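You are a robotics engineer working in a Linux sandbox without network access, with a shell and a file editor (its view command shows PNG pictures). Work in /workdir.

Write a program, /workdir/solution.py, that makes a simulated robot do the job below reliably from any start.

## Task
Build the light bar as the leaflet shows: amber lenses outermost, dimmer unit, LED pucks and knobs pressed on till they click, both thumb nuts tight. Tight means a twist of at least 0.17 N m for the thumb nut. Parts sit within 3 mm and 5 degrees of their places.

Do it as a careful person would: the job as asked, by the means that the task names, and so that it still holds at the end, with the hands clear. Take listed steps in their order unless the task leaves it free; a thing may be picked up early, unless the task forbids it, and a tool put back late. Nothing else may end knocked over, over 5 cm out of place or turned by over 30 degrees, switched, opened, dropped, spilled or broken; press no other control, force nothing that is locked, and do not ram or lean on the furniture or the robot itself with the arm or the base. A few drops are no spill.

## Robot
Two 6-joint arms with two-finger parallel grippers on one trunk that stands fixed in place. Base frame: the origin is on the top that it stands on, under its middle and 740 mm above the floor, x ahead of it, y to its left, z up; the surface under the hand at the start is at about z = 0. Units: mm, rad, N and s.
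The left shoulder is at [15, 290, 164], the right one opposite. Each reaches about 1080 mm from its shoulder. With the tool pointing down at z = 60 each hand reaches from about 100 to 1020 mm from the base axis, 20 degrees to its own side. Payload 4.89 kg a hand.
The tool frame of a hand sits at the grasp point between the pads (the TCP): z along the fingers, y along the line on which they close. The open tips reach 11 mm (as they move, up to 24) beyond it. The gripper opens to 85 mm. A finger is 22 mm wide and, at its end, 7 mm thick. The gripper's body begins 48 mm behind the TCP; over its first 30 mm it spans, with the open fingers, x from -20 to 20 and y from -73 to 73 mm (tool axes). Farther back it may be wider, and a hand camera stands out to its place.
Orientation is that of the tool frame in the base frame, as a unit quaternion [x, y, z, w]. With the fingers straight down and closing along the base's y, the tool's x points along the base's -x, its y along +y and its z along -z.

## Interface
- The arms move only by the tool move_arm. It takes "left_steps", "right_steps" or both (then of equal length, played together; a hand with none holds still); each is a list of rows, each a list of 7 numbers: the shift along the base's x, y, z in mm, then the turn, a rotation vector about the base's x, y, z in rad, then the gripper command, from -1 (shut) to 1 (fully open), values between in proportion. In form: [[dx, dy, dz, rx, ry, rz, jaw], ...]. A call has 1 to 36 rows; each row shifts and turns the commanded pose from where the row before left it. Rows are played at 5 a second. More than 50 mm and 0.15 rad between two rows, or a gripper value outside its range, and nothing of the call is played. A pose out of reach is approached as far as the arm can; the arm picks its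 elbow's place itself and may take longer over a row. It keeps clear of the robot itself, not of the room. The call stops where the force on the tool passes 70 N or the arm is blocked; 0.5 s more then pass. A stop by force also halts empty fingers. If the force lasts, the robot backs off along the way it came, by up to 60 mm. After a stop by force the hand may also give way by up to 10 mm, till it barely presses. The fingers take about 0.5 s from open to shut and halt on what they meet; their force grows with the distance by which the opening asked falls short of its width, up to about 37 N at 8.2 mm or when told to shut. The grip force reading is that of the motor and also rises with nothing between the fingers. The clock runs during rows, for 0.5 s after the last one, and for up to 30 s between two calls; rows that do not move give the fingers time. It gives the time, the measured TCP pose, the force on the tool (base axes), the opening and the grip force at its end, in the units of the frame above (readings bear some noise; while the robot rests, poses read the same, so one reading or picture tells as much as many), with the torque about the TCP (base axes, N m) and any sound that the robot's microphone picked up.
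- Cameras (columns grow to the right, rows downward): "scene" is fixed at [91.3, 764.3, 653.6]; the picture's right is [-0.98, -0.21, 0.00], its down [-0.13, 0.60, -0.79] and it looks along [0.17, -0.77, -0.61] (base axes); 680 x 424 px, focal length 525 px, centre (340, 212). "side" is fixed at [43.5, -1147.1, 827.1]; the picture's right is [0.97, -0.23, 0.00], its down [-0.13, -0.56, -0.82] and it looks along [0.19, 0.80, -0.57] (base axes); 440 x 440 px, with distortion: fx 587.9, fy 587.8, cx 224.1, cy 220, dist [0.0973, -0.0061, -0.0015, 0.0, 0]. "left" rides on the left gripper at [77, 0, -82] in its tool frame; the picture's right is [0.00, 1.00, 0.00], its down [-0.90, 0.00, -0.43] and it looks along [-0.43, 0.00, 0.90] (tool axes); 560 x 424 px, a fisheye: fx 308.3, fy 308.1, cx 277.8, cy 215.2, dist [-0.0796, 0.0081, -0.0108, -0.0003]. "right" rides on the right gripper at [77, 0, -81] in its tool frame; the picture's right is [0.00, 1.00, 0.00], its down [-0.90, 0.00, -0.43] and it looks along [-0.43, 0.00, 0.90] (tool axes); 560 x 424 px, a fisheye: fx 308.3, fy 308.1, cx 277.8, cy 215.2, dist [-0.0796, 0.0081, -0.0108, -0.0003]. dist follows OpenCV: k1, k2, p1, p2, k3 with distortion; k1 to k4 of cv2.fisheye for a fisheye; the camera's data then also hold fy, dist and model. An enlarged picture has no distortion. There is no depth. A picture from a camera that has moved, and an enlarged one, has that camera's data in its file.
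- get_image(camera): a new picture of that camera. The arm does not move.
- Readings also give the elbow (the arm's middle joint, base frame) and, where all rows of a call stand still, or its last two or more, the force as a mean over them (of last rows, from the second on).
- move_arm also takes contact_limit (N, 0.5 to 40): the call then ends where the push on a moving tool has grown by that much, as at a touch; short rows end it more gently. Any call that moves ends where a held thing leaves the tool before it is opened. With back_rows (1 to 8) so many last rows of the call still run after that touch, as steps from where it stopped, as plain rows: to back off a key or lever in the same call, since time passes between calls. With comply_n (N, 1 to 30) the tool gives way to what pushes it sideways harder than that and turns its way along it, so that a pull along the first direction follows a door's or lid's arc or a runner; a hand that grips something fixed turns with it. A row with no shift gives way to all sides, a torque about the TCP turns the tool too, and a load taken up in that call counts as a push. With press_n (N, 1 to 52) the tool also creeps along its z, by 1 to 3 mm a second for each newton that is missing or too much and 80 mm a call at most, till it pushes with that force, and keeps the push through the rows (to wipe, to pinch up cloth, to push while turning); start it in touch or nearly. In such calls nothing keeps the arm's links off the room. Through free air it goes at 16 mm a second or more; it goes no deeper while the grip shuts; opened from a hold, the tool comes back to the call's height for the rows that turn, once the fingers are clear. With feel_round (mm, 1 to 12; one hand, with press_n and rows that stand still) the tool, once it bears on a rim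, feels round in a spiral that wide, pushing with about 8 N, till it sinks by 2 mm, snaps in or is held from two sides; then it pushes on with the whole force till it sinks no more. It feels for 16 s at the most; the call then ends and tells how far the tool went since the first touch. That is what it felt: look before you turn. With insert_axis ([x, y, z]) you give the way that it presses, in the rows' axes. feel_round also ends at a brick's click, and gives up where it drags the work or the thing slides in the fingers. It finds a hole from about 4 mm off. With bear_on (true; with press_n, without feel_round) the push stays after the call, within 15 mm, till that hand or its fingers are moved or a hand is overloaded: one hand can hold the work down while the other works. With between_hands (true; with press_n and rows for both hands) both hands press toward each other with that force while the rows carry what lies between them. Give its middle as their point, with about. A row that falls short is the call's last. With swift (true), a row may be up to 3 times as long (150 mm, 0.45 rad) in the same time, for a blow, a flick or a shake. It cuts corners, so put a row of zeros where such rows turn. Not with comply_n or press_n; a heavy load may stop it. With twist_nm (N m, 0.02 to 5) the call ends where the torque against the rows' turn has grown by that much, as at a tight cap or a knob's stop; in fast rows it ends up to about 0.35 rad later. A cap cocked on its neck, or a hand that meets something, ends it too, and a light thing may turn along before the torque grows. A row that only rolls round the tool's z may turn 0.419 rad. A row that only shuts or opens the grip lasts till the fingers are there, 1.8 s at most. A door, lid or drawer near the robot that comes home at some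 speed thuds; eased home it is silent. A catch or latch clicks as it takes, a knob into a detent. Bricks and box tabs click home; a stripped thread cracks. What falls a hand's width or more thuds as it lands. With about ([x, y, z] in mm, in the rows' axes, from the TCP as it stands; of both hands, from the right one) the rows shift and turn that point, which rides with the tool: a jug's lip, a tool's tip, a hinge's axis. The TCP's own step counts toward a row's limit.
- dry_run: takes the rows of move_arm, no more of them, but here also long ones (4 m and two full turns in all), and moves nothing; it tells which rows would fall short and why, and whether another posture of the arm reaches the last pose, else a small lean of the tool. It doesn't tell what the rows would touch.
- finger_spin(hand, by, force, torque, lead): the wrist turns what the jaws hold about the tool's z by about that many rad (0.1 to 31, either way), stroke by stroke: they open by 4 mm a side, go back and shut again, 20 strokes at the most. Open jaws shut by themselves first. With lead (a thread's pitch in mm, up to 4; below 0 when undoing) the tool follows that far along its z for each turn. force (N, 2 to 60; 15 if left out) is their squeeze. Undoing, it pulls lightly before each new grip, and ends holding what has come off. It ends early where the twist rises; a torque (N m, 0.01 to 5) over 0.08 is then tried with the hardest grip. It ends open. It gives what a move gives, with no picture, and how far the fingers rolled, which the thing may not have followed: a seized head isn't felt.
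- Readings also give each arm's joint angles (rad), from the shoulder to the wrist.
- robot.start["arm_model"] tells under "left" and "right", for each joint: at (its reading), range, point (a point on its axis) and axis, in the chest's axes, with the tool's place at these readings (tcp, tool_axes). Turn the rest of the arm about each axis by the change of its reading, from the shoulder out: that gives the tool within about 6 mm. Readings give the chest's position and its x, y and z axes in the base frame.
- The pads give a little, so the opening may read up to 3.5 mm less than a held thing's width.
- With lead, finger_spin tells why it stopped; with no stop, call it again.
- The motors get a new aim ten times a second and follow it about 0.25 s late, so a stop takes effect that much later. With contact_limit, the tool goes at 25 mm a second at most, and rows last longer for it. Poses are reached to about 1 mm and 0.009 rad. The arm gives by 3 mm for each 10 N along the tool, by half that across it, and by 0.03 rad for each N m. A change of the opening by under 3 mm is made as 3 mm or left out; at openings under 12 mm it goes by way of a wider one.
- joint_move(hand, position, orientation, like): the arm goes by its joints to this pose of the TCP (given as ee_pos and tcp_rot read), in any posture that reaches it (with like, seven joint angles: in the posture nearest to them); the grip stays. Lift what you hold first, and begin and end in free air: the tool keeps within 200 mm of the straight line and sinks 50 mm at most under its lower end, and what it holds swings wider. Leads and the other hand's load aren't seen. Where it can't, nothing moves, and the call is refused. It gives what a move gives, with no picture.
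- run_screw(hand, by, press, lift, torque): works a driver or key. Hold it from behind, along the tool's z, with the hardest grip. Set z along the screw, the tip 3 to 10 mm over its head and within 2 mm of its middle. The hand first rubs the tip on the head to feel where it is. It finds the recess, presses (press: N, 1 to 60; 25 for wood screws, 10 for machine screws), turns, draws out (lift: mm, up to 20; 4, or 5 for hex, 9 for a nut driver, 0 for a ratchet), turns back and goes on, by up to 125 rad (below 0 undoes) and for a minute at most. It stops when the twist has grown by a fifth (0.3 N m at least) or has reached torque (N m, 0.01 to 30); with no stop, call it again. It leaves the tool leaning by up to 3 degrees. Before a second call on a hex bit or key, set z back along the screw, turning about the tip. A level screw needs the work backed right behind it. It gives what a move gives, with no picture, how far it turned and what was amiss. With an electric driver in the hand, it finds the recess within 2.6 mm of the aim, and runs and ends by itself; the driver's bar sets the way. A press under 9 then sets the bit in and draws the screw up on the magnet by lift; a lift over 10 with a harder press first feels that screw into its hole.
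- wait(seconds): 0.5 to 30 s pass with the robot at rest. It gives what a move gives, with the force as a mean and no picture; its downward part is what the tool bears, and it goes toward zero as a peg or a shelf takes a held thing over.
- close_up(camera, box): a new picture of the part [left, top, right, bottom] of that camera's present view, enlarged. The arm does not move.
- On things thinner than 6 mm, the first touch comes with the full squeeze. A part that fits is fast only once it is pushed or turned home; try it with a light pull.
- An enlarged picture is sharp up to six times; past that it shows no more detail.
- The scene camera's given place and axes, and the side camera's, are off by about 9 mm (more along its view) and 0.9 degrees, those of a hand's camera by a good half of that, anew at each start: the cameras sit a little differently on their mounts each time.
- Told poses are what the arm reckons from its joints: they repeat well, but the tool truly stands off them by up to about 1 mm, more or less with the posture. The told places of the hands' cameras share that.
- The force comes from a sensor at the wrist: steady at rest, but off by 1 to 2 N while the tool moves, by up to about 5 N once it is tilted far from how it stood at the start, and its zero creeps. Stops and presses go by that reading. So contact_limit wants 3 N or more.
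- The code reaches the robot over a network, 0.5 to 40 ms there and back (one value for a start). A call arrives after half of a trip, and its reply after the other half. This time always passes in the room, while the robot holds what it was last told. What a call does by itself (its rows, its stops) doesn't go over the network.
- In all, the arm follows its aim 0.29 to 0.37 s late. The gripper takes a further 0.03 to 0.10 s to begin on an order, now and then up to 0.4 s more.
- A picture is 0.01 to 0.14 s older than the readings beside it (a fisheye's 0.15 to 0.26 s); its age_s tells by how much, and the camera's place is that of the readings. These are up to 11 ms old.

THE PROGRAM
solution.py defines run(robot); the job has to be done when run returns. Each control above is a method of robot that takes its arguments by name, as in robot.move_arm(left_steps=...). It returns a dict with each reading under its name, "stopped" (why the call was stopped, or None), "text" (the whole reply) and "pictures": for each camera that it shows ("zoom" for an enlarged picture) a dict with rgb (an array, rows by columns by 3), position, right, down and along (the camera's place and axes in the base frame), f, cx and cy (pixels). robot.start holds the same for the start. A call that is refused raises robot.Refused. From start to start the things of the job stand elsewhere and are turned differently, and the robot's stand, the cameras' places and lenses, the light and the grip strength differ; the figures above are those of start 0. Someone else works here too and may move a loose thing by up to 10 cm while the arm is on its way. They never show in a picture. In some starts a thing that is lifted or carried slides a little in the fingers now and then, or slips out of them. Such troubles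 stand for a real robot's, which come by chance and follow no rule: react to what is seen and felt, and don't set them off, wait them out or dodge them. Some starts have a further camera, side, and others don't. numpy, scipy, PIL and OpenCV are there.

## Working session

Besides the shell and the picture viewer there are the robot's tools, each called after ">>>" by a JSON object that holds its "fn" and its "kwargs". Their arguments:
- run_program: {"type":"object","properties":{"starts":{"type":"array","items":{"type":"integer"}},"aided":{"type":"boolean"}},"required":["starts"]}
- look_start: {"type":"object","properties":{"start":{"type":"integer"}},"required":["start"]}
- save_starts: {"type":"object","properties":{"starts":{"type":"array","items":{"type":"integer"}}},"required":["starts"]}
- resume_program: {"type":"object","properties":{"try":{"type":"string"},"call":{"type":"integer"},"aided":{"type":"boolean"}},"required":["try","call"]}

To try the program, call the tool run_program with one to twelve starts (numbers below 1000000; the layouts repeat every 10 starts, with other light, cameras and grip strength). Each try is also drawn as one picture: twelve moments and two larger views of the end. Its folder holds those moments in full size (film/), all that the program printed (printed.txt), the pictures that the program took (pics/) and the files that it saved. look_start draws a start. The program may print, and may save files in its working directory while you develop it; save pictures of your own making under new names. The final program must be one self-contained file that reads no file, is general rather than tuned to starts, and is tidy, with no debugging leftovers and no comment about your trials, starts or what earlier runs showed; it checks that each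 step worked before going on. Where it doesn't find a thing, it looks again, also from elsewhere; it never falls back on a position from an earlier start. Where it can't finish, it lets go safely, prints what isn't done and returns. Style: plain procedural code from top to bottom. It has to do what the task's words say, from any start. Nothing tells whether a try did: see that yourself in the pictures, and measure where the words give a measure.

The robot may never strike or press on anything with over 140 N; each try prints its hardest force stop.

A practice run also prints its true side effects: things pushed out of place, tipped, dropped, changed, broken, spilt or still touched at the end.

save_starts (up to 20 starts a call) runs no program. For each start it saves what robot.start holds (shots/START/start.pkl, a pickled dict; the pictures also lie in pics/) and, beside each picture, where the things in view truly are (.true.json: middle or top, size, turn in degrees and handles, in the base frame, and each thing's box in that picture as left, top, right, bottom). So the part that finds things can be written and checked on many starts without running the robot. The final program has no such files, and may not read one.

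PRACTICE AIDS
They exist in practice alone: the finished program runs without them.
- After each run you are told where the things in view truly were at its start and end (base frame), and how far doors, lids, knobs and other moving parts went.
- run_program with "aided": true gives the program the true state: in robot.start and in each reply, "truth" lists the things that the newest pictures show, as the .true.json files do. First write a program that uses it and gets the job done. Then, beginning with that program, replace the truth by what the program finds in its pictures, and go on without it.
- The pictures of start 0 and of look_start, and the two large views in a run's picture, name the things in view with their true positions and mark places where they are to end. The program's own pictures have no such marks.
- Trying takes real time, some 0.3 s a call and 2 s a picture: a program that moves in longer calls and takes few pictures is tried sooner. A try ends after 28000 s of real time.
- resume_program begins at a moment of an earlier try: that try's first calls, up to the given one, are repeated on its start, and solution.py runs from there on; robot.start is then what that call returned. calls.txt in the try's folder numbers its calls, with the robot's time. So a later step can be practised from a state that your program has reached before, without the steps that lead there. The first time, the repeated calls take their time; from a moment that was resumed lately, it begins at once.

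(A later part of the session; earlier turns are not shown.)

>>> {"fn": "run_program", "kwargs": {"starts": [70,71,72,73,74,75,76,78]}}

```text
start 70: the program ran to its end; ended at 2122 s after 1086 calls; force stops 0; side effects: none; picture: runs/023_start70/film.png
truly, at the start (base frame, mm): heat sink middle [225.0, -32.0, 40.0], turned -97.0 degrees; reflector cup middle [286.0, 355.0, 21.0], turned -85.0 degrees; amber lens middle [226.0, -285.0, 13.0], turned -97.0 degrees; reflector cup middle [358.0, 363.0, 21.0], turned -85.0 degrees; opal lens middle [287.0, -368.0, 13.0], turned -97.0 degrees; reflector cup middle [362.0, 291.0, 21.0], turned -85.0 degrees; opal lens middle [214.0, -357.0, 13.0], turned -97.0 degrees; reflector cup middle [371.0, 219.0, 21.0], turned -85.0 degrees; amber lens middle [298.0, -293.0, 13.0], turned -97.0 degrees; light bar cover middle [354.0, -39.0, 23.0], turned -77.0 degrees; spacer sleeve middle [205.0, -432.0, 25.0], turned -97.0 degrees; spacer sleeve middle [264.0, -440.0, 25.0], turned -97.0 degrees; dimmer unit middle [211.0, 345.0, 32.0], turned -82.0 degrees; led puck middle [215.0, 267.0, 10.0], turned -85.0 degrees; led puck middle [224.0, 204.0, 10.0], turned -85.0 degrees; led puck middle [292.0, 207.0, 10.0], turned -85.0 degrees
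truly, at the end (base frame, mm): heat sink middle [228.0, -33.0, 40.0], turned -98.0 degrees; reflector cup middle [213.0, -136.0, 41.0], turned -139.0 degrees; amber lens middle [243.0, 71.0, 61.0], turned -76.0 degrees; reflector cup middle [236.0, 23.0, 41.0], turned -136.0 degrees; opal lens middle [220.0, -88.0, 61.0], turned -45.0 degrees; reflector cup middle [220.0, -88.0, 41.0], turned -138.0 degrees; opal lens middle [236.0, 23.0, 61.0], turned -60.0 degrees; reflector cup middle [243.0, 70.0, 41.0], turned -124.0 degrees; amber lens middle [213.0, -135.0, 61.0], turned -65.0 degrees; light bar cover middle [228.0, -32.0, 47.0], turned -98.0 degrees; spacer sleeve middle [248.0, 107.0, 45.0], turned -36.0 degrees; spacer sleeve middle [208.0, -172.0, 45.0], turned -31.0 degrees; dimmer unit middle [228.0, -33.0, 52.0], turned -98.0 degrees; led puck middle [213.0, -136.0, 30.0], turned -93.0 degrees; led puck middle [243.0, 70.0, 30.0], turned -109.0 degrees; led puck middle [236.0, 23.0, 30.0], turned -150.0 degrees
The light bar is built.
END calls 1086 dry 344 views 159 real 3278 bar 25

start 71: the program ran to its end; ended at 2304 s after 1600 calls; force stops 0; side effects: none; picture: runs/023_start71/film.png
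truly, at the start (base frame, mm): heat sink middle [197.0, 114.0, 40.0], turned -96.0 degrees; reflector cup middle [359.0, 510.0, 21.0], turned -89.0 degrees; amber lens middle [184.0, -138.0, 13.0], turned -101.0 degrees; reflector cup middle [431.0, 513.0, 21.0], turned -89.0 degrees; opal lens middle [241.0, -224.0, 13.0], turned -101.0 degrees; reflector cup middle [431.0, 441.0, 21.0], turned -89.0 degrees; opal lens middle [168.0, -208.0, 13.0], turned -101.0 degrees; reflector cup middle [435.0, 368.0, 21.0], turned -89.0 degrees; amber lens middle [256.0, -150.0, 13.0], turned -101.0 degrees; light bar cover middle [382.0, 133.0, 23.0], turned -95.0 degrees; spacer sleeve middle [154.0, -283.0, 25.0], turned -101.0 degrees; spacer sleeve middle [213.0, -294.0, 25.0], turned -101.0 degrees; dimmer unit middle [284.0, 505.0, 32.0], turned -86.0 degrees; led puck middle [283.0, 426.0, 10.0], turned -89.0 degrees; led puck middle [288.0, 363.0, 10.0], turned -89.0 degrees; led puck middle [356.0, 362.0, 10.0], turned -89.0 degrees
truly, at the end (base frame, mm): heat sink middle [197.0, 114.0, 40.0], turned -95.0 degrees; reflector cup middle [193.0, 58.0, 41.0], turned -169.0 degrees; amber lens middle [190.0, 10.0, 61.0], turned -88.0 degrees; reflector cup middle [189.0, 10.0, 41.0], turned -163.0 degrees; opal lens middle [203.0, 170.0, 61.0], turned -76.0 degrees; reflector cup middle [206.0, 217.0, 41.0], turned -139.0 degrees; opal lens middle [193.0, 58.0, 61.0], turned -166.0 degrees; reflector cup middle [203.0, 170.0, 41.0], turned -154.0 degrees; amber lens middle [206.0, 218.0, 61.0], turned 140.0 degrees; light bar cover middle [198.0, 114.0, 47.0], turned -95.0 degrees; dimmer unit middle [197.0, 114.0, 52.0], turned 85.0 degrees; led puck middle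 [189.0, 10.0, 30.0], turned -154.0 degrees; led puck middle [193.0, 58.0, 30.0], turned -135.0 degrees; led puck middle [202.0, 170.0, 30.0], turned -153.0 degrees; led puck middle [206.0, 217.0, 30.0], turned -139.0 degrees; thumb nut middle [209.0, 254.0, 76.0], turned -120.0 degrees
The light bar is built.
END calls 1600 dry 818 views 159 real 3390 bar 25

start 72: the program ran to its end; ended at 3787 s after 1719 calls; force stops 0; side effects: none; picture: runs/023_start72/film.png
truly, at the start (base frame, mm): heat sink middle [187.0, -82.0, 40.0], turned 88.0 degrees; reflector cup middle [261.0, 344.0, 21.0], turned -82.0 degrees; amber lens middle [291.0, -327.0, 13.0], turned -109.0 degrees; reflector cup middle [332.0, 357.0, 21.0], turned -82.0 degrees; opal lens middle [336.0, -421.0, 13.0], turned -109.0 degrees; reflector cup middle [341.0, 285.0, 21.0], turned -82.0 degrees; opal lens middle [266.0, -395.0, 13.0], turned -109.0 degrees; reflector cup middle [354.0, 214.0, 21.0], turned -82.0 degrees; amber lens middle [361.0, -349.0, 13.0], turned -109.0 degrees; light bar cover middle [356.0, -71.0, 23.0], turned 70.0 degrees; spacer sleeve middle [242.0, -467.0, 25.0], turned -109.0 degrees; spacer sleeve middle [299.0, -486.0, 25.0], turned -109.0 degrees; dimmer unit middle [187.0, 329.0, 32.0], turned -79.0 degrees; led puck middle [196.0, 252.0, 10.0], turned -82.0 degrees; led puck middle [209.0, 189.0, 10.0], turned -82.0 degrees; led puck middle [277.0, 197.0, 10.0], turned -82.0 degrees
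truly, at the end (base frame, mm): heat sink middle [184.0, -84.0, 40.0], turned 87.0 degrees; reflector cup middle [181.0, -139.0, 41.0], turned -144.0 degrees; amber lens middle [190.0, 20.0, 61.0], turned -52.0 degrees; reflector cup middle [187.0, -28.0, 41.0], turned -103.0 degrees; opal lens middle [188.0, -28.0, 61.0], turned -37.0 degrees; reflector cup middle [178.0, -187.0, 41.0], turned -100.0 degrees; opal lens middle [181.0, -139.0, 61.0], turned -38.0 degrees; reflector cup middle [190.0, 20.0, 41.0], turned -136.0 degrees; amber lens middle [178.0, -187.0, 61.0], turned -78.0 degrees; light bar cover middle [183.0, -84.0, 47.0], turned 87.0 degrees; spacer sleeve middle [192.0, 57.0, 45.0], turned -8.0 degrees; spacer sleeve middle [176.0, -224.0, 45.0], turned -29.0 degrees; dimmer unit middle [184.0, -84.0, 52.0], turned -93.0 degrees; led puck middle [180.0, -140.0, 30.0], turned -108.0 degrees; led puck middle [187.0, -28.0, 30.0], turned -100.0 degrees; led puck middle [190.0, 20.0, 30.0], turned -115.0 degrees
The light bar is built.
END calls 1719 dry 526 views 286 real 10275 bar 25

start 73: the program ran to its end; ended at 1815 s after 965 calls; force stops 0; side effects: none; picture: runs/023_start73/film.png
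truly, at the start (base frame, mm): heat sink middle [251.0, -71.0, 40.0], turned -96.0 degrees; reflector cup middle [266.0, 349.0, 21.0], turned -93.0 degrees; amber lens middle [219.0, -342.0, 13.0], turned -97.0 degrees; reflector cup middle [338.0, 347.0, 21.0], turned -93.0 degrees; opal lens middle [281.0, -424.0, 13.0], turned -97.0 degrees; reflector cup middle [332.0, 275.0, 21.0], turned -93.0 degrees; opal lens middle [208.0, -413.0, 13.0], turned -97.0 degrees; reflector cup middle [332.0, 202.0, 21.0], turned -93.0 degrees; amber lens middle [292.0, -349.0, 13.0], turned -97.0 degrees; light bar cover middle [387.0, -102.0, 23.0], turned -96.0 degrees; spacer sleeve middle [199.0, -489.0, 25.0], turned -97.0 degrees; spacer sleeve middle [258.0, -496.0, 25.0], turned -97.0 degrees; dimmer unit middle [190.0, 348.0, 32.0], turned -90.0 degrees; led puck middle [184.0, 270.0, 10.0], turned -93.0 degrees; led puck middle [185.0, 206.0, 10.0], turned -93.0 degrees; led puck middle [253.0, 201.0, 10.0], turned -93.0 degrees
truly, at the end (base frame, mm): heat sink middle [249.0, -71.0, 40.0], turned -97.0 degrees; reflector cup middle [243.0, -127.0, 41.0], turned -144.0 degrees; amber lens middle [237.0, -174.0, 61.0], turned -74.0 degrees; reflector cup middle [261.0, 32.0, 41.0], turned -144.0 degrees; opal lens middle [255.0, -16.0, 61.0], turned -28.0 degrees; reflector cup middle [237.0, -175.0, 41.0], turned -113.0 degrees; opal lens middle [243.0, -127.0, 61.0], turned -44.0 degrees; reflector cup middle [255.0, -16.0, 41.0], turned -115.0 degrees; amber lens middle [261.0, 31.0, 61.0], turned -39.0 degrees; light bar cover middle [249.0, -71.0, 47.0], turned -96.0 degrees; spacer sleeve middle [265.0, 69.0, 45.0], turned 17.0 degrees; spacer sleeve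 middle [233.0, -211.0, 45.0], turned -37.0 degrees; dimmer unit middle [249.0, -71.0, 52.0], turned -97.0 degrees; led puck middle [242.0, -127.0, 30.0], turned -115.0 degrees; led puck middle [255.0, -16.0, 30.0], turned -112.0 degrees; led puck middle [261.0, 32.0, 30.0], turned -114.0 degrees
The light bar is built.
END calls 965 dry 361 views 127 real 2766 bar 25

start 74: the program ran to its end; ended at 3421 s after 2218 calls; force stops 0; side effects: none; picture: runs/023_start74/film.png
truly, at the start (base frame, mm): heat sink middle [229.0, 11.0, 40.0], turned -89.0 degrees; reflector cup middle [278.0, 410.0, 21.0], turned -90.0 degrees; amber lens middle [223.0, -301.0, 13.0], turned -64.0 degrees; reflector cup middle [350.0, 412.0, 21.0], turned -90.0 degrees; opal lens middle [321.0, -335.0, 13.0], turned -64.0 degrees; reflector cup middle [348.0, 340.0, 21.0], turned -90.0 degrees; opal lens middle [253.0, -366.0, 13.0], turned -64.0 degrees; reflector cup middle [350.0, 267.0, 21.0], turned -90.0 degrees; amber lens middle [288.0, -267.0, 13.0], turned -64.0 degrees; light bar cover middle [356.0, 5.0, 23.0], turned -86.0 degrees; spacer sleeve middle [287.0, -434.0, 25.0], turned -64.0 degrees; spacer sleeve middle [341.0, -408.0, 25.0], turned -64.0 degrees; dimmer unit middle [202.0, 406.0, 32.0], turned -87.0 degrees; led puck middle [199.0, 328.0, 10.0], turned -90.0 degrees; led puck middle [203.0, 264.0, 10.0], turned -90.0 degrees; led puck middle [271.0, 262.0, 10.0], turned -90.0 degrees
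truly, at the end (base frame, mm): heat sink middle [229.0, 10.0, 40.0], turned -89.0 degrees; reflector cup middle [230.0, -93.0, 41.0], turned -164.0 degrees; amber lens middle [231.0, -93.0, 61.0], turned -48.0 degrees; reflector cup middle [229.0, -46.0, 41.0], turned -167.0 degrees; opal lens middle [228.0, 67.0, 61.0], turned -3.0 degrees; reflector cup middle [227.0, 115.0, 41.0], turned -135.0 degrees; opal lens middle [229.0, -46.0, 61.0], turned -22.0 degrees; reflector cup middle [228.0, 66.0, 41.0], turned -119.0 degrees; amber lens middle [227.0, 115.0, 61.0], turned -54.0 degrees; light bar cover middle [356.0, 5.0, 23.0], turned -86.0 degrees; spacer sleeve middle [253.0, 177.0, 7.0], turned 98.0 degrees; spacer sleeve middle [341.0, -408.0, 25.0], turned -64.0 degrees; dimmer unit middle [229.0, 10.0, 52.0], turned -90.0 degrees; led puck middle [227.0, 114.0, 30.0], turned -119.0 degrees; led puck middle [229.0, -46.0, 30.0], turned -120.0 degrees; led puck middle [230.0, -94.0, 30.0], turned -135.0 degrees
Not done: spacer sleeve, spacer sleeve, cover, thumb nut, thumb nut, knob, knob
END calls 2218 dry 1035 views 297 real 6401 bar 18

start 75: the program ran to its end; ended at 7167 s after 3638 calls; force stops 0; side effects: none; picture: runs/023_start75/film.png
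truly, at the start (base frame, mm): heat sink middle [272.0, 18.0, 40.0], turned -90.0 degrees; reflector cup middle [345.0, 435.0, 21.0], turned -100.0 degrees; amber lens middle [195.0, -278.0, 13.0], turned -87.0 degrees; reflector cup middle [416.0, 424.0, 21.0], turned -100.0 degrees; opal lens middle [271.0, -348.0, 13.0], turned -87.0 degrees; reflector cup middle [401.0, 354.0, 21.0], turned -100.0 degrees; opal lens middle [197.0, -350.0, 13.0], turned -87.0 degrees; reflector cup middle [391.0, 281.0, 21.0], turned -100.0 degrees; amber lens middle [268.0, -272.0, 13.0], turned -87.0 degrees; light bar cover middle [412.0, 6.0, 23.0], turned -113.0 degrees; spacer sleeve middle [201.0, -426.0, 25.0], turned -87.0 degrees; spacer sleeve middle [261.0, -423.0, 25.0], turned -87.0 degrees; dimmer unit middle [269.0, 444.0, 32.0], turned -97.0 degrees; led puck middle [253.0, 368.0, 10.0], turned -100.0 degrees; led puck middle [246.0, 304.0, 10.0], turned -100.0 degrees; led puck middle [313.0, 290.0, 10.0], turned -100.0 degrees
truly, at the end (base frame, mm): heat sink middle [268.0, 18.0, 40.0], turned -89.0 degrees; reflector cup middle [270.0, -86.0, 41.0], turned -159.0 degrees; amber lens middle [265.0, 122.0, 61.0], turned -55.0 degrees; reflector cup middle [270.0, -39.0, 41.0], turned -149.0 degrees; opal lens middle [270.0, -39.0, 61.0], turned -28.0 degrees; reflector cup middle [265.0, 122.0, 41.0], turned -144.0 degrees; opal lens middle [356.0, 307.0, 41.0], turned 45.0 degrees; reflector cup middle [356.0, 307.0, 21.0], turned -90.0 degrees; amber lens middle [270.0, -86.0, 61.0], turned -151.0 degrees; light bar cover middle [412.0, 6.0, 23.0], turned -113.0 degrees; spacer sleeve middle [369.0, 295.0, 53.0], turned 121.0 degrees; spacer sleeve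 middle [221.0, -483.0, 7.0], turned 67.0 degrees; dimmer unit middle [268.0, 18.0, 52.0], turned -89.0 degrees; led puck middle [267.0, 74.0, 30.0], turned -158.0 degrees; led puck middle [269.0, -38.0, 30.0], turned -136.0 degrees; led puck middle [271.0, -86.0, 30.0], turned -129.0 degrees
Not done: spacer sleeve, spacer sleeve, cover, thumb nut, thumb nut, knob, knob
END calls 3638 dry 1888 views 424 real 13758 bar 18

start 76: the program ran to its end; ended at 3884 s after 1853 calls; force stops 0; side effects: none; picture: runs/023_start76/film.png
truly, at the start (base frame, mm): heat sink middle [235.0, -92.0, 40.0], turned -88.0 degrees; reflector cup middle [240.0, 300.0, 21.0], turned -89.0 degrees; amber lens middle [254.0, -344.0, 13.0], turned -84.0 degrees; reflector cup middle [312.0, 303.0, 21.0], turned -89.0 degrees; opal lens middle [333.0, -411.0, 13.0], turned -84.0 degrees; reflector cup middle [311.0, 231.0, 21.0], turned -89.0 degrees; opal lens middle [259.0, -416.0, 13.0], turned -84.0 degrees; reflector cup middle [315.0, 158.0, 21.0], turned -89.0 degrees; amber lens middle [327.0, -335.0, 13.0], turned -84.0 degrees; light bar cover middle [392.0, -77.0, 23.0], turned -81.0 degrees; spacer sleeve middle [266.0, -492.0, 25.0], turned -84.0 degrees; spacer sleeve middle [326.0, -486.0, 25.0], turned -84.0 degrees; dimmer unit middle [164.0, 296.0, 32.0], turned -86.0 degrees; led puck middle [163.0, 218.0, 10.0], turned -89.0 degrees; led puck middle [168.0, 154.0, 10.0], turned -89.0 degrees; led puck middle [236.0, 152.0, 10.0], turned -89.0 degrees
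truly, at the end (base frame, mm): heat sink middle [236.0, -93.0, 40.0], turned -88.0 degrees; reflector cup middle [238.0, -148.0, 41.0], turned -132.0 degrees; amber lens middle [240.0, -197.0, 61.0], turned -53.0 degrees; reflector cup middle [240.0, -196.0, 41.0], turned -133.0 degrees; opal lens middle [238.0, -148.0, 61.0], turned -24.0 degrees; reflector cup middle [233.0, 11.0, 41.0], turned -133.0 degrees; opal lens middle [234.0, -37.0, 61.0], turned -24.0 degrees; reflector cup middle [234.0, -37.0, 41.0], turned -118.0 degrees; amber lens middle [233.0, 11.0, 61.0], turned -52.0 degrees; light bar cover middle [350.0, -90.0, 23.0], turned -86.0 degrees; spacer sleeve middle [231.0, 49.0, 45.0], turned 36.0 degrees; spacer sleeve middle [241.0, -233.0, 45.0], turned 8.0 degrees; dimmer unit middle [236.0, -93.0, 52.0], turned -88.0 degrees; led puck middle [238.0, -149.0, 30.0], turned -87.0 degrees; led puck middle [232.0, 11.0, 30.0], turned -87.0 degrees; led puck middle [234.0, -37.0, 30.0], turned -102.0 degrees
Not done: cover, thumb nut, thumb nut, knob, knob
END calls 1853 dry 765 views 289 real 9910 bar 20

start 78: the program ran to its end; ended at 2838 s after 1218 calls; force stops 0; side effects: none; picture: runs/023_start78/film.png
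truly, at the start (base frame, mm): heat sink middle [181.0, -70.0, 40.0], turned 117.0 degrees; reflector cup middle [330.0, 360.0, 21.0], turned -102.0 degrees; amber lens middle [253.0, -302.0, 13.0], turned -92.0 degrees; reflector cup middle [401.0, 347.0, 21.0], turned -102.0 degrees; opal lens middle [323.0, -378.0, 13.0], turned -92.0 degrees; reflector cup middle [384.0, 277.0, 21.0], turned -102.0 degrees; opal lens middle [249.0, -374.0, 13.0], turned -92.0 degrees; reflector cup middle [371.0, 205.0, 21.0], turned -102.0 degrees; amber lens middle [326.0, -302.0, 13.0], turned -92.0 degrees; light bar cover middle [392.0, -32.0, 23.0], turned -93.0 degrees; spacer sleeve middle [246.0, -450.0, 25.0], turned -92.0 degrees; spacer sleeve middle [306.0, -452.0, 25.0], turned -92.0 degrees; dimmer unit middle [255.0, 372.0, 32.0], turned -99.0 degrees; led puck middle [236.0, 296.0, 10.0], turned -102.0 degrees; led puck middle [227.0, 233.0, 10.0], turned -102.0 degrees; led puck middle [293.0, 217.0, 10.0], turned -102.0 degrees
truly, at the end (base frame, mm): heat sink middle [199.0, -57.0, 40.0], turned 95.0 degrees; reflector cup middle [194.0, -2.0, 41.0], turned -157.0 degrees; amber lens middle [190.0, 46.0, 61.0], turned -57.0 degrees; reflector cup middle [205.0, -113.0, 41.0], turned -157.0 degrees; opal lens middle [194.0, -2.0, 61.0], turned -47.0 degrees; reflector cup middle [209.0, -161.0, 41.0], turned -141.0 degrees; opal lens middle [205.0, -113.0, 61.0], turned -42.0 degrees; reflector cup middle [190.0, 46.0, 41.0], turned -141.0 degrees; amber lens middle [208.0, -161.0, 61.0], turned -4.0 degrees; light bar cover middle [199.0, -57.0, 47.0], turned -85.0 degrees; spacer sleeve middle [213.0, -198.0, 45.0], turned 2.0 degrees; spacer sleeve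 middle [186.0, 83.0, 45.0], turned 3.0 degrees; dimmer unit middle [199.0, -57.0, 52.0], turned 96.0 degrees; led puck middle [194.0, -2.0, 30.0], turned -141.0 degrees; led puck middle [204.0, -113.0, 30.0], turned -126.0 degrees; led puck middle [209.0, -161.0, 30.0], turned -109.0 degrees
The light bar is built.
END calls 1218 dry 270 views 209 real 4847 bar 25
```

```bash
cd /workdir && for s in 74 75 76; do python3 summ.py 23 x $s | cut -c1-1500; done
```

```text
== runs/023_start74 ['Not done: spacer sleeve, spacer sleeve, cover, thumb nut, thumb nut, knob, knob', 'END calls 2218 dry 1035 views 297 real 6401 bar 18']
  dimmer unit@0.0        #50 L30 bar1.00 held[v17 0.88 x-0.1 z0.1 r0.1] p1.1 RETRY(h=5.2) bar1.00 held[v19 0.86 x-1.3 z2.6 r1.8]! h=1.5 bar0.95 insp[v20 0.87 0.2 0.1 -0.3] ~snap
  LED puck@56.0          #210 L7 DROP[229,40,124] LED[0.22 -0.0 0.3] h=-5.3 LOWERFAIL bar0.79 insp[v27 0.43 1.7 0.2 6.5]BAD bar0.76 insp[v29 0.47 -0.7 -0.3 1.7]BAD bar0.74 insp[v31 0.56 -0.2 -0.1 0.2]BAD SURVEY SEEK True LED puck[236, 57, 28, 45, 0] L0 p0.6 RETRY(h=-5.4) bar0.92 held[v42 0.90 x-0.1 z-0.2 r0.4] h=1.3 bar0.83 insp[v43 1.00 0.0 -0.1 -0.7] ~snap
  reflector cup@56.0     #412 L0 ~thud DROP[366,354,128] ref[0.30 -0.6 -0.4] h=-5.5 LOWERFAIL bar0.68 insp[v58 0.28 -2.1 0.4 -5.8]BAD bar0.70 insp[v60 0.23 0.3 0.0 -1.4]BAD bar0.58 insp[v62 0.22 1.4 0.9 -4.1]BAD SURVEY L0 RETRY(h=-6.6) bar0.93 held[v69 0.91 x0.1 z0.4 r-0.0] h=-0.6 bar0.92 insp[v70 0.93 -0.4 -0.1 -0.5]
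  amber lens@104.0       #538 R0 DROP[225,140,124] amb[0.13 0.9 -0.6] h=-6.0 LOWERFAIL bar0.75 insp[v81 0.69 1.4 -1.6 -7.6]BAD bar0.63 insp[v83 0.73 -3.5 -0.1 1.8]BAD SURVEY L0 seen(t180) PICKFAIL L0 seen(t180) p0.8 h=-6.1 LOWERFAIL held[v90 0.92 x-0.1 z-0.1 r-0.1] SETDOWN[229, -195, 17, -89, 179] R-37 seen(t180) p0.7 h=-5.2 LOWERFAIL held[v92 0.90 x-0.3 z0.5 r0.1] SETDOWN[341, 293, 23, 133, 90] R-30 seen(t90) p0.8 h=-6.6 LOWERFAIL held[v94 0.90 x0.1 z0.4 r0.0] SETDOWN[230, -194, 0, 163, 0] R0 RETRY(h=-6.1) bar0.87 ref[0.91 0.1 0.1] held[v97 0.81 x-0.1 z-0.6 r-0.0] h=-0.3 bar0.85 insp[v98 0.86 0.8 -0.1 -1.3]
  amber lens@-104.0      #1320 R15 bar0.86 ref[0.92 -0.0 -0.1] held[v101 0.94 x-0.0 z0.4 r-0.1] h=-0.5 bar0.58 insp[v102 0.83 1.2 -0.2 -1.3]
  opal lens@-56.0        #1391 R15 bar0.61 ref[0.90 0.0 0.1] held[v109 0.92 x0.1 z-0.4 r-0.0] DROP[230,-43,95] h=10.2 LOWERFAIL {#1435 stopped in row 3 (right hand): the held thing left the tool; the commanded pose is now the} bar0.78 insp[v111 0.85 -0.2 0.0 -0.2] INSEAT bar0.77 insp[v113 0.85 -0.4 -0.0 0.1]
  spacer sleeve@141.0    #1446 R7 bar0.76 peg[0.62 0.1 -0.1] ~thud DROP[228,152,145] h=-5.8 LOWERFAIL bar0.73 insp[v117 0.10 -0.1 0.5 -1.1]BAD bar0.49NONE FINDBAR insp[v119 0.49 -2.9 -0.9 1.0]BAD SURVEY SEEK True spacer sleeve[274, 180, 7, -172, 89] NOPLAN PICKFAIL bar0.73 insp[v129 0.14 1.0 -1.4 -1.2]BAD bar0.49NONE FINDBAR insp[v131 0.49 -2.5 -0.6 1.2]BAD SURVEY SEEK True spacer sleeve[232, 174, 7, 7, 89] NOPLAN PICKFAIL bar0.72 insp[v140 0.18 -2.5 1.6 0.5]BAD bar0.47NONE FINDBAR insp[v142 0.47 -2.3 -0.6 1.0]BAD SURVEY SEEK True spacer sleeve[232, 173, 7, 7, 90] NOPLAN PICKFAIL bar0.73 insp[v151 0.22 -1.4 0.4 -1.0]BAD bar0.49NONE FINDBAR insp[v153 0.49 -2.4 -0.7 1.0]BAD SURVEY SEEK True spacer sleeve[274, 180, 7, -172, 89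] NOPLAN PICKFAIL bar0.71 insp[v167 0.18 -1.6 0.0 -3.7]BAD bar0.47NONE FINDBAR insp[v169 0.47 -2.6 -0.5 0.8]BAD SURVEY SEEK True spacer sleeve[231, 173, 7, 7, 90] NOPLAN PICKFAIL bar0.71 insp[v178 0.17 0.3 2.2 -1.8]BAD bar0.49NONE FINDBAR insp[v180 0.49 -2.3 -0.9 0.8]BAD SURVEY SEEK True spacer sleeve[275, 179, 7, -172, 90] NOPLAN PICKFAIL bar0.72 insp[v191 0.17 -0.5 -0.9 -0.4]BAD bar0.47NONE FINDBAR insp[v193 0.47 -2.6 -0.6 1.0]BAD SURVEY SEEK True spacer sleeve[232, 173, 7, 7, 90] NOPLAN PICKFAIL bar0.74 insp[v202 0.14 -0.1 0.5 2.6]BAD bar0.47NONE FINDBAR insp[v204 0.47 -2.6 -0.6 1.2]BAD SURVEY SEEK True spacer sleeve[232, 173, 7, 7, 89] NOPLAN PICKFAIL bar0.72 insp[v213 0.10 -0.0 0.7 -0.6]BAD bar0.49NONE FINDBAR insp[v215 0.49 -2.8 -0.5 1.1]BAD SURVEY SE
== runs/023_start75 ['Not done: spacer sleeve, spacer sleeve, cover, thumb nut, thumb nut, knob, knob', 'END calls 3638 dry 1888 views 424 real 13758 bar 18']
  LED puck@-56.0         #178 L7 bar0.97 DROP[274,-40,105] h=-4.7 LOWERFAIL bar0.95 insp[v30 0.98 0.3 0.0 -0.5] INSEAT bar0.96 insp[v32 0.98 0.3 0.0 -0.5] ~snap
  reflector cup@56.0     #278 L0 GONE PICKFAIL SURVEY L0 bar0.92 held[v48 0.90 x0.1 z0.1 r0.1] DROP[272,74,66] p0.4 RETRY(h=8.9) bar0.84 held[v50 0.95 x-3.4 z5.1 r0.1]! h=0.3 bar0.80 insp[v51 0.94 -0.5 -0.2 -0.2]
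  amber lens@-104.0      #430 R0 ~thud DROP[291,-173,123] amb[0.16 0.4 -0.2] h=-6.5 LOWERFAIL bar0.70 insp[v66 0.61 0.1 -0.9 -6.5]BAD SURVEY R0 seen(t11) PICKFAIL R15 seen(t11) h=-5.4 LOWERFAIL held[v73 0.61 x-0.2 z1.8 r-11.6]! SETDOWN[349, 59, 0, 59, 0] L0 RETRY(h=-5.7) bar0.79 ref[0.92 0.1 0.0] held[v76 0.80 x0.4 z-0.1 r-0.1] h=0.2 bar0.81 insp[v77 0.88 0.2 0.1 -0.1]
  opal lens@56.0         #545 R7 GONE PICKFAIL SURVEY SEEK True spacer sleeve[201, -475, 7, -23, 91] SEEK True spacer sleeve[157, -496, 7, -3, 89] NOPLAN PICKFAIL SURVEY SEEK True spacer sleeve[202, -475, 7, -23, 91] SEEK True spacer sleeve[254, -137, 29, 90, 89] R37 bar0.81 ref[0.88 -0.3 -0.4] held[v121 0.89 x1.0 z1.3 r0.2] h=-0.3 bar0.84 insp[v122 0.88 0.9 0.6 -1.7]
  opal lens@-56.0        #1253 R7 bar0.74 ref[0.94 -0.2 -0.4] held[v125 0.82 x1.1 z0.6 r0.1] DROP[273,-35,94] h=9.2 LOWERFAIL {#1285 stopped in row 4 (right hand): the held thing left the tool; the commanded pose is now the} bar0.81 insp[v127 0.96 -0.2 0.0 -0.6] INSEAT bar0.81 insp[v129 0.98 -0.3 -0.1 -0.5]
  spacer sleeve@141.0    #1296 NOPLAN PICKFAIL SURVEY SEEK True spacer sleeve[241, -492, 7, 156, 88] SEEK True spacer sleeve[249, 130, 22, 89, 89] NOPLAN PICKFAIL SURVEY SEEK True spacer sleeve[201, -475, 7, -23, 91] SEEK True spacer sleeve[286, 55, 25, -179, 81] L7/3,6 seen(t80) p1.2 h=-5.2 LOWERFAIL held[v171 0.36 x-1.1 z2.5 r-1.4]! DROP[369,299,45] SETDOWN[375, 318, 11, -120, 89] L-30 GONE PICKFAIL SURVEY SEEK True spacer sleeve[201, -475, 7, -23, 91] SEEK True spacer sleeve[253, -9, 33, 89, 106] NOPLAN PICKFAIL SURVEY SEEK True spacer sleeve[241, -492, 7, 156, 89] SEEK True spacer sleeve[157, -496, 7, -3, 90] R53 seen(t90) PICKFAIL R30 seen(t90) h=-6.6 LOWERFAIL held[v214 1.00 x0.0 z0.1 r0.1] SETDOWN[383, 310, 11, -149, 90] R-30 GONE PICKFAIL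 SURVEY SEEK True spacer sleeve[201, -475, 7, -23, 91] SEEK True spacer sleeve[249, -96, 33, -88, 98] NOPLAN PICKFAIL SURVEY SEEK True spacer sleeve[201, -475, 7, -23, 91] SEEK True spacer sleeve[249, -139, 26, 91, 81] NOPLAN PICKFAIL SURVEY SEEK True spacer sleeve[201, -475, 7, -23, 91] SEEK True spacer sleeve[249, -96, 34, -88, 98] NOPLAN PICKFAIL SURVEY SEEK True spacer sleeve[241, -492, 7, 156, 88] SEEK True spacer sleeve[250, -95, 25, -88, 88] NOPLAN PICKFAIL SURVEY SEEK True spacer sleeve[202, -475, 7, -23, 90] SEEK True spacer sleeve[249, -96, 34, -88, 98] NOPLAN PICKFAIL SURVEY SEEK True spacer sleeve[201, -475, 7, -23, 91] SEEK True spacer sleeve[249, -97, 37, -88, 98] NOPLAN PICKFAIL SURVEY SEEK True spacer sleeve[202, -475,
== runs/023_start76 ['Not done: cover, thumb nut, thumb nut, knob, knob', 'END calls 1853 dry 765 views 289 real 9910 bar 20']
  dimmer unit@0.0        #59 L22 bar0.99 held[v19 0.92 x-1.6 z4.2 r2.6]! h=1.1 bar0.97 insp[v20 0.94 0.3 0.0 0.1] ~snap {#125 stopped in row 3 (left hand): the held thing left the tool; the commanded pose is now the }
  LED puck@104.0         #126 L0 bar0.92 held[v23 0.92 x0.2 z-0.0 r-0.0] DROP[232,11,53] h=1.7 bar0.89 insp[v24 0.99 -0.3 -0.1 -0.5] ~snap
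  reflector cup@-56.0    #304 L7 bar0.98 DROP[238,-150,110] h=-6.2 LOWERFAIL bar0.88 insp[v48 0.95 0.2 -0.2 -0.3] INSEAT bar0.87 insp[v50 0.95 0.2 -0.2 -0.3]
  amber lens@-104.0      #391 R7 bar0.88 ref[0.91 0.0 0.0] held[v61 0.75 x-0.4 z0.5 r0.1] DROP[240,-195,84] h=0.9 bar0.88 insp[v62 0.96 0.2 -0.2 -0.7]
  opal lens@56.0         #426 R15 bar0.91 ref[0.93 -0.1 0.0] held[v65 0.97 x-2.5 z2.2 r-2.1]! h=0.1 bar0.84 insp[v66 0.84 -0.4 -0.3 0.4]
  opal lens@-56.0        #474 R0 bar0.89 ref[0.95 0.1 -0.1] held[v69 0.80 x0.7 z0.4 r0.1] DROP[239,-148,94] h=10.8 LOWERFAIL {#494 stopped in row 4 (right hand): the held thing left the tool; the commanded pose is now the} bar0.77 insp[v71 0.98 0.1 -0.8 -0.2] INSEAT bar0.77 insp[v73 0.98 0.1 -0.8 -0.2]
  spacer sleeve@141.0    #505 R7 bar0.85 peg[0.81 0.0 0.0] DROP[232,50,139] h=-4.5 LOWERFAIL bar0.76 insp[v77 0.97 0.3 -0.1 -0.6] INSEAT bar0.74 insp[v79 0.97 0.2 -0.1 -0.8]
  cover@0.0              #568 R0 bar0.81 {#582 stopped in row 4 (right hand): the held thing left the tool; the commanded pose is now the} h=-6.5 LOWERFAIL bar0.29NONE FINDBAR insp[v87 0.29 0.4 -0.9 1.1]BAD SURVEY SEEK True cover[372, -88, 31, 99, 92] NOPLAN PICKFAIL bar0.32NONE FINDBAR insp[v102 0.32 -0.0 -0.2 0.6]BAD SURVEY SEEK True cover[372, -86, 31, 98, 93] NOPLAN PICKFAIL bar0.31NONE FINDBAR insp[v115 0.31 0.5 -0.8 0.8]BAD SURVEY SEEK True cover[371, -87, 28, 93, 91] NOPLAN PICKFAIL bar0.26NONE FINDBAR insp[v128 0.26 0.1 -1.2 2.0]BAD SURVEY SEEK True cover[371, -87, 30, 96, 92] NOPLAN PICKFAIL bar0.31NONE FINDBAR insp[v143 0.31 0.0 -0.8 1.0]BAD SURVEY SEEK True cover[372, -87, 31, 92, 93] NOPLAN PICKFAIL bar0.26NONE FINDBAR insp[v154 0.26 0.3 -1.1 1.7]BAD SURVEY SEEK True cover[370, -82, 36, 164, 91] NOPLAN PICKFAIL bar0.29NONE FINDBAR insp[v169 0.29 0.1 -1.0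 1.4]BAD SURVEY SEEK True cover[372, -88, 30, 97, 92] NOPLAN PICKFAIL bar0.28NONE FINDBAR insp[v184 0.28 0.6 -1.0 1.0]BAD SURVEY SEEK True cover[372, -87, 31, 89, 93] NOPLAN PICKFAIL bar0.28NONE FINDBAR insp[v195 0.28 0.4 -1.2 1.6]BAD SURVEY SEEK True cover[372, -87, 31, 101, 92] NOPLAN PICKFAIL bar0.29NONE FINDBAR insp[v210 0.29 0.4 -0.8 1.5]BAD SURVEY SEEK True cover[371, -86, 30, 95, 93] NOPLAN PICKFAIL bar0.28NONE FINDBAR insp[v221 0.28 0.6 -0.5 1.2]BAD SURVEY SEEK True cover[372, -87, 31, 88, 93] NOPLAN PICKFAIL bar0.27NONE FINDBAR insp[v236 0.27 -0.1 -1.0 2.0]BAD SURVEY SEEK True cover[372, -86, 32, 108, 92] 
```

View /workdir/runs/023_start76/film.png

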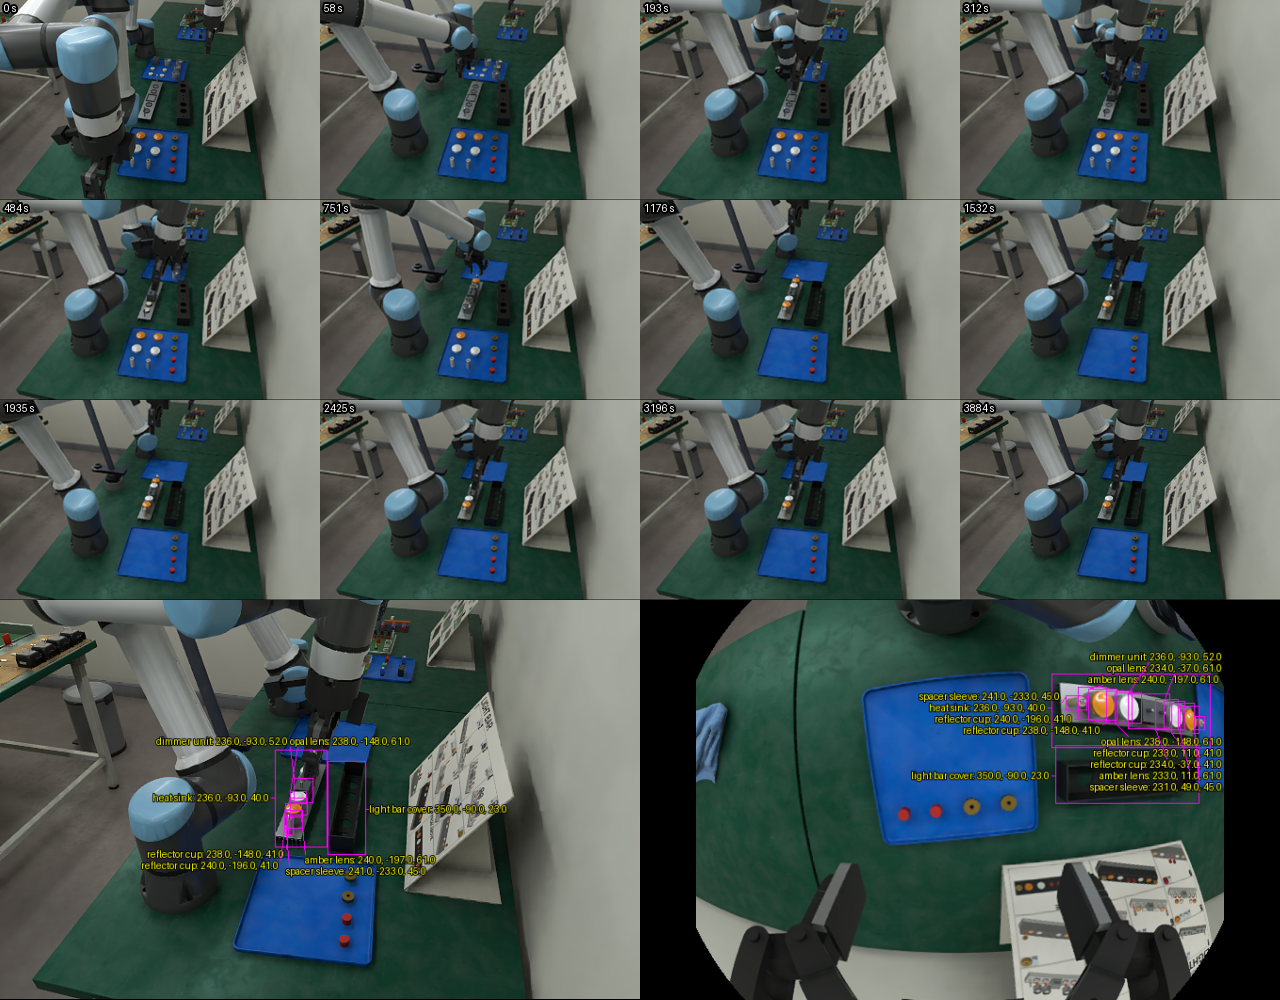

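```bash
cd /workdir && grep -n "install  cover" runs/023_start76/log.txt; awk '/install  cover/{f=1} f' runs/023_start76/log.txt | head -70 | cut -c1-330; cat tlib.py show.py
```

```text
626:> install  cover@0.0 #568 real1570
> install  cover@0.0 #568 real1570
  > pick  cover[392.0, -76.97, 0.0, 99.17, 0.0] cover@0.0 #568 real1570
    > plan_grasp  cover[392.0, -76.97, 0.0, 99.17, 0.0] cover@0.0 #568 real1570
    < plan_grasp (right,1.73,0.00,0,0,rank0.7) 
    > look_at_part  right cover[392.0, -76.97, 0.0, 99.17, 0.0] #572 real1574
      fit v84 cover 1 sup 1.00/287 [ 2.15 -0.52 -0.88] [-0.    0.13  0.05] res 0.08
      fit v84 cover 1 sup 1.00/290 [ 1.36  5.53 -0.9 ] [ 0.    0.13 -1.86] res 0.08
      ident v84 cover [1.00/291 t0 [392.2 -76.7  -1.2]] [1.00/41 t90 [394.  -72.   -0.9]]
    < look_at_part cover[392.17, -76.75, 0.34, 99.22, 0.13] 
    err done [ 0.14 -0.1  -0.49] [-1.3  -1.52 -5.21] F [-0.9, 0.1, 0.4]
  < pick None HELD
  > lower_onto_seat  cover@0.0 #576 real1619
    > hover_by_seat  cover@0.0 #577 real1621
      > look_at_bar  right [237.08, -92.75, 24.02] #579 real1622
        fit v85 heat sink 20 sup 0.81/654 [-0.59 -0.26 -0.3 ] [-0.11 -0.01  0.54] res 0.31
      < look_at_bar v85 [236.49, -93.01, -0.3, 92.29, 0.0]
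    < hover_by_seat 0 
    #582 t1050.0 move r 4  [236.5, -93.5, 132.2] F [0.0, 1.3, 0.5] T [-0.15, 0.0, -0.01] w 0.0 stopped in row 4 (right hand): the held thing left the tool; the commanded pose is now the measured one
    #583 t1053.0 move r 11 {'contact_limit': 6} [236.6, -93.5, 86.0] F [-0.2, 0.9, 2.4] T [-0.11, -0.03, 0.0] w 0.0 stopped in row 11 (right hand): contact
  < lower_onto_seat False 
  > fell_into_seat  cover@0.0 #583 real1630
    > inspect  right cover@0.0 0.78 #588 real1634
      > look_at_bar  right [236.49, -93.01, 46.7] #588 real1634
        fit v87 heat sink 21 sup 0.40/341 [ 0.04  0.61 -1.22] [-0.13 -0.46  1.26] res 0.57
        fit v87 heat sink 21 sup 0.29/341 [ 0.36 -0.92  1.1 ] [-0.91  0.07 -2.42] res 1.00
      < look_at_bar None [236.49, -93.01, -0.3, 92.29, 0.0]
      > find_bar  (right) #590 real1636
      < find_bar True 
    < inspect (None,False) 
  < fell_into_seat None 
  > survey  #593 real1644
    > seek  cover (v89,v90,v91,v92) #607 real1684
      > sightings  cover [63.31, 319.37] #607 real1685
        ident v93 cover [0.88/344 t92 [  6.8 352.4  -1.8]]
        ident v94 cover 
      < sightings () 
      > sightings  cover [236.7, -93.39] #630 real1737
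        ident v95 cover [0.87/119 t0 [236.  -89.1   4.5]] [1.00/23 t90 [ 226.  -131.7   -2.2]]
        ident v95 cover [1.00/23 t90 [ 224.5 -129.3   21.9]]
        ident v95 cover [1.00/23 t90 [ 222.9 -128.9   45.9]]
        ident v96 cover [0.96/420 t94 [229.4 -95.9  -1.7]] [0.83/113 t1 [233.  -85.8   3.8]]
        ident v96 cover [0.91/374 t94 [227.6 -92.6  23.9]] [0.81/53 t92 [ 233.6 -123.1   23.5]]
        ident v96 cover [0.85/320 t94 [225.5 -81.4  48.4]] [0.80/51 t93 [230.3 -69.6  43.1]]
      < sightings () 
      > sightings  cover [67.0, -325.0] #639 real1963
        ident v97 cover 
        ident v98 cover 
      < sightings () 
      > sightings  cover [354.78, -84.33] #661 real2015
        ident v99 cover [0.97/428 t90 [348.5 -90.4  -0.1]]
        ident v100 cover [0.98/438 t93 [349.4 -92.5  -3.7]]
      < sightings (R,R,R,R) [862 0.97 [372.16, -88.78, 29.28, 99.62, 92.89]] [832 0.95 [372.89, -98.53, 29.15, 93.06, 92.89]]
    < seek True cover[372.16, -88.78, 31.02, 99.62, 92.89]
  < survey None ([('cover', [372.2, -88.8, 31.0]), ('thumb', [397.4, -324.5, 4.4]), ('thumb', [403.7, -380.0, 4.4]), ('knob', [415.1, -483.5, 4.4]), ('knob', [410.2, -433.8, 4.4])], [([239.0, 227.0, 6.5, -0.0, 0.0], [125.0, 129.0, 6.0]), ([334.08, -407.79, 6.5, 5.71, 0.0], [126.0, 127.0, 6.0]), ([666.05, -105.66, 73.71, 2.53, 35
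  > pick  cover[372.16, -88.78, 31.02, 99.62, 92.89] cover@0.0 #669 real2149
    > plan_grasp  cover[372.16, -88.78, 31.02, 99.62, 92.89] cover@0.0 #669 real2149
    < plan_grasp None 
  < pick None NOTHELD
  > fell_into_seat  cover@0.0 #670 real2161
    > inspect  right cover@0.0 0.78 #674 real2165
      > look_at_bar  right [236.74, -93.37, 46.7] #674 real2165
        fit v102 heat sink 21 sup 0.39/339 [-0.32  0.3   0.29] [-0.64  0.05  0.52] res 0.53
        fit v102 heat sink 21 sup 0.32/339 [-0.   -0.18  0.6 ] [-0.88  0.25 -2.35] res 0.76
      < look_at_bar None [236.74, -93.37, -0.3, 92.1, 0.0]
      > find_bar  (right) #676 real2168
      < find_bar True 
    < inspect (None,False) 
  < fell_into_seat None 
  > survey  #679 real2181
    > seek  cover (v104,v105,v106,v107) #693 real2227
import pickle,time,glob
exec(open('/workdir/p1_shapes.py').read()+open('/workdir/p2_vision.py').read())
from mont import mont
np.set_printoptions(precision=2,suppress=True,linewidth=200)
def load(n):
    V,F=pickle.load(open(glob.glob(f'/workdir/runs/{n:03d}_*')[0]+'/views.pkl','rb'))
    return V,F
def mk(d):
    v=Record(**d); v.image=cv2.GaussianBlur(cv2.imdecode(d['png'],1)[...,::-1].astype(np.float32),(0,0),0.8)
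    v.bar=[Record(kind=k,pose=p) for k,p in d['bar']]; v.loose=[Record(kind=k,pose=p) for k,p in d['loose']]
    return v

def load(n,s='*'):
    return pickle.load(open(glob.glob(f'/workdir/runs/{n:03d}_start{s}')[0]+'/views.pkl','rb'))

def overlay(v,part,others=[],scale=1):
    im=cv2.imdecode(v.png,1).copy()
    e=visible_edges(v,[part],list(others))
    if len(e):
        fin=max(2.0,0.4*pixels_per_mm(v,e[:,:3].mean(0))); m=match_edges(v,e,np.eye(4),fin)
        good={tuple(p) for p,r in zip(m.points,misfit(v,m,np.eye(4))) if abs(r)<.45*fin}
        for p,q in zip(e[:,:3],project(v,e[:,:3])):
            cv2.circle(im,tuple(int(round(x*16)) for x in q),26,(0,255,0) if tuple(p) in good else (0,0,255),-1,cv2.LINE_AA,4)
    return im
import sys,pickle,glob,cv2,numpy as np
from mont import mont
import os
d=glob.glob(f"runs/{int(sys.argv[1].split(":")[0]):03d}_start"+(sys.argv[1].split(":")+["*"])[1])[0]
V,F=pickle.load(open(d+'/views.pkl','rb'))
idx=[i for i in eval(sys.argv[2]) if i<len(V)]; cols=int(sys.argv[3]) if len(sys.argv)>3 else 4; size=int(sys.argv[4]) if len(sys.argv)>4 else 480
ims=[]
for i in idx:
    im=cv2.imdecode(V[i]['png'],1)
    if len(sys.argv)<=5:
      for vid,g,sup,n,a,b in F:
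        if vid==i and (sup>0.6 or V[i]['by']!='overview'):
            for p,q in zip(a,b):
                ok=np.hypot(*(p-q))<2.5
                cv2.circle(im,tuple(int(round(x*16)) for x in p),22,(0,255,0) if ok else (0,0,255),-1,cv2.LINE_AA,4)
    ims.append(im)
mont(ims,cols,'v/a.png',size,[f"{i} {V[i]['by']}" for i in idx])
```

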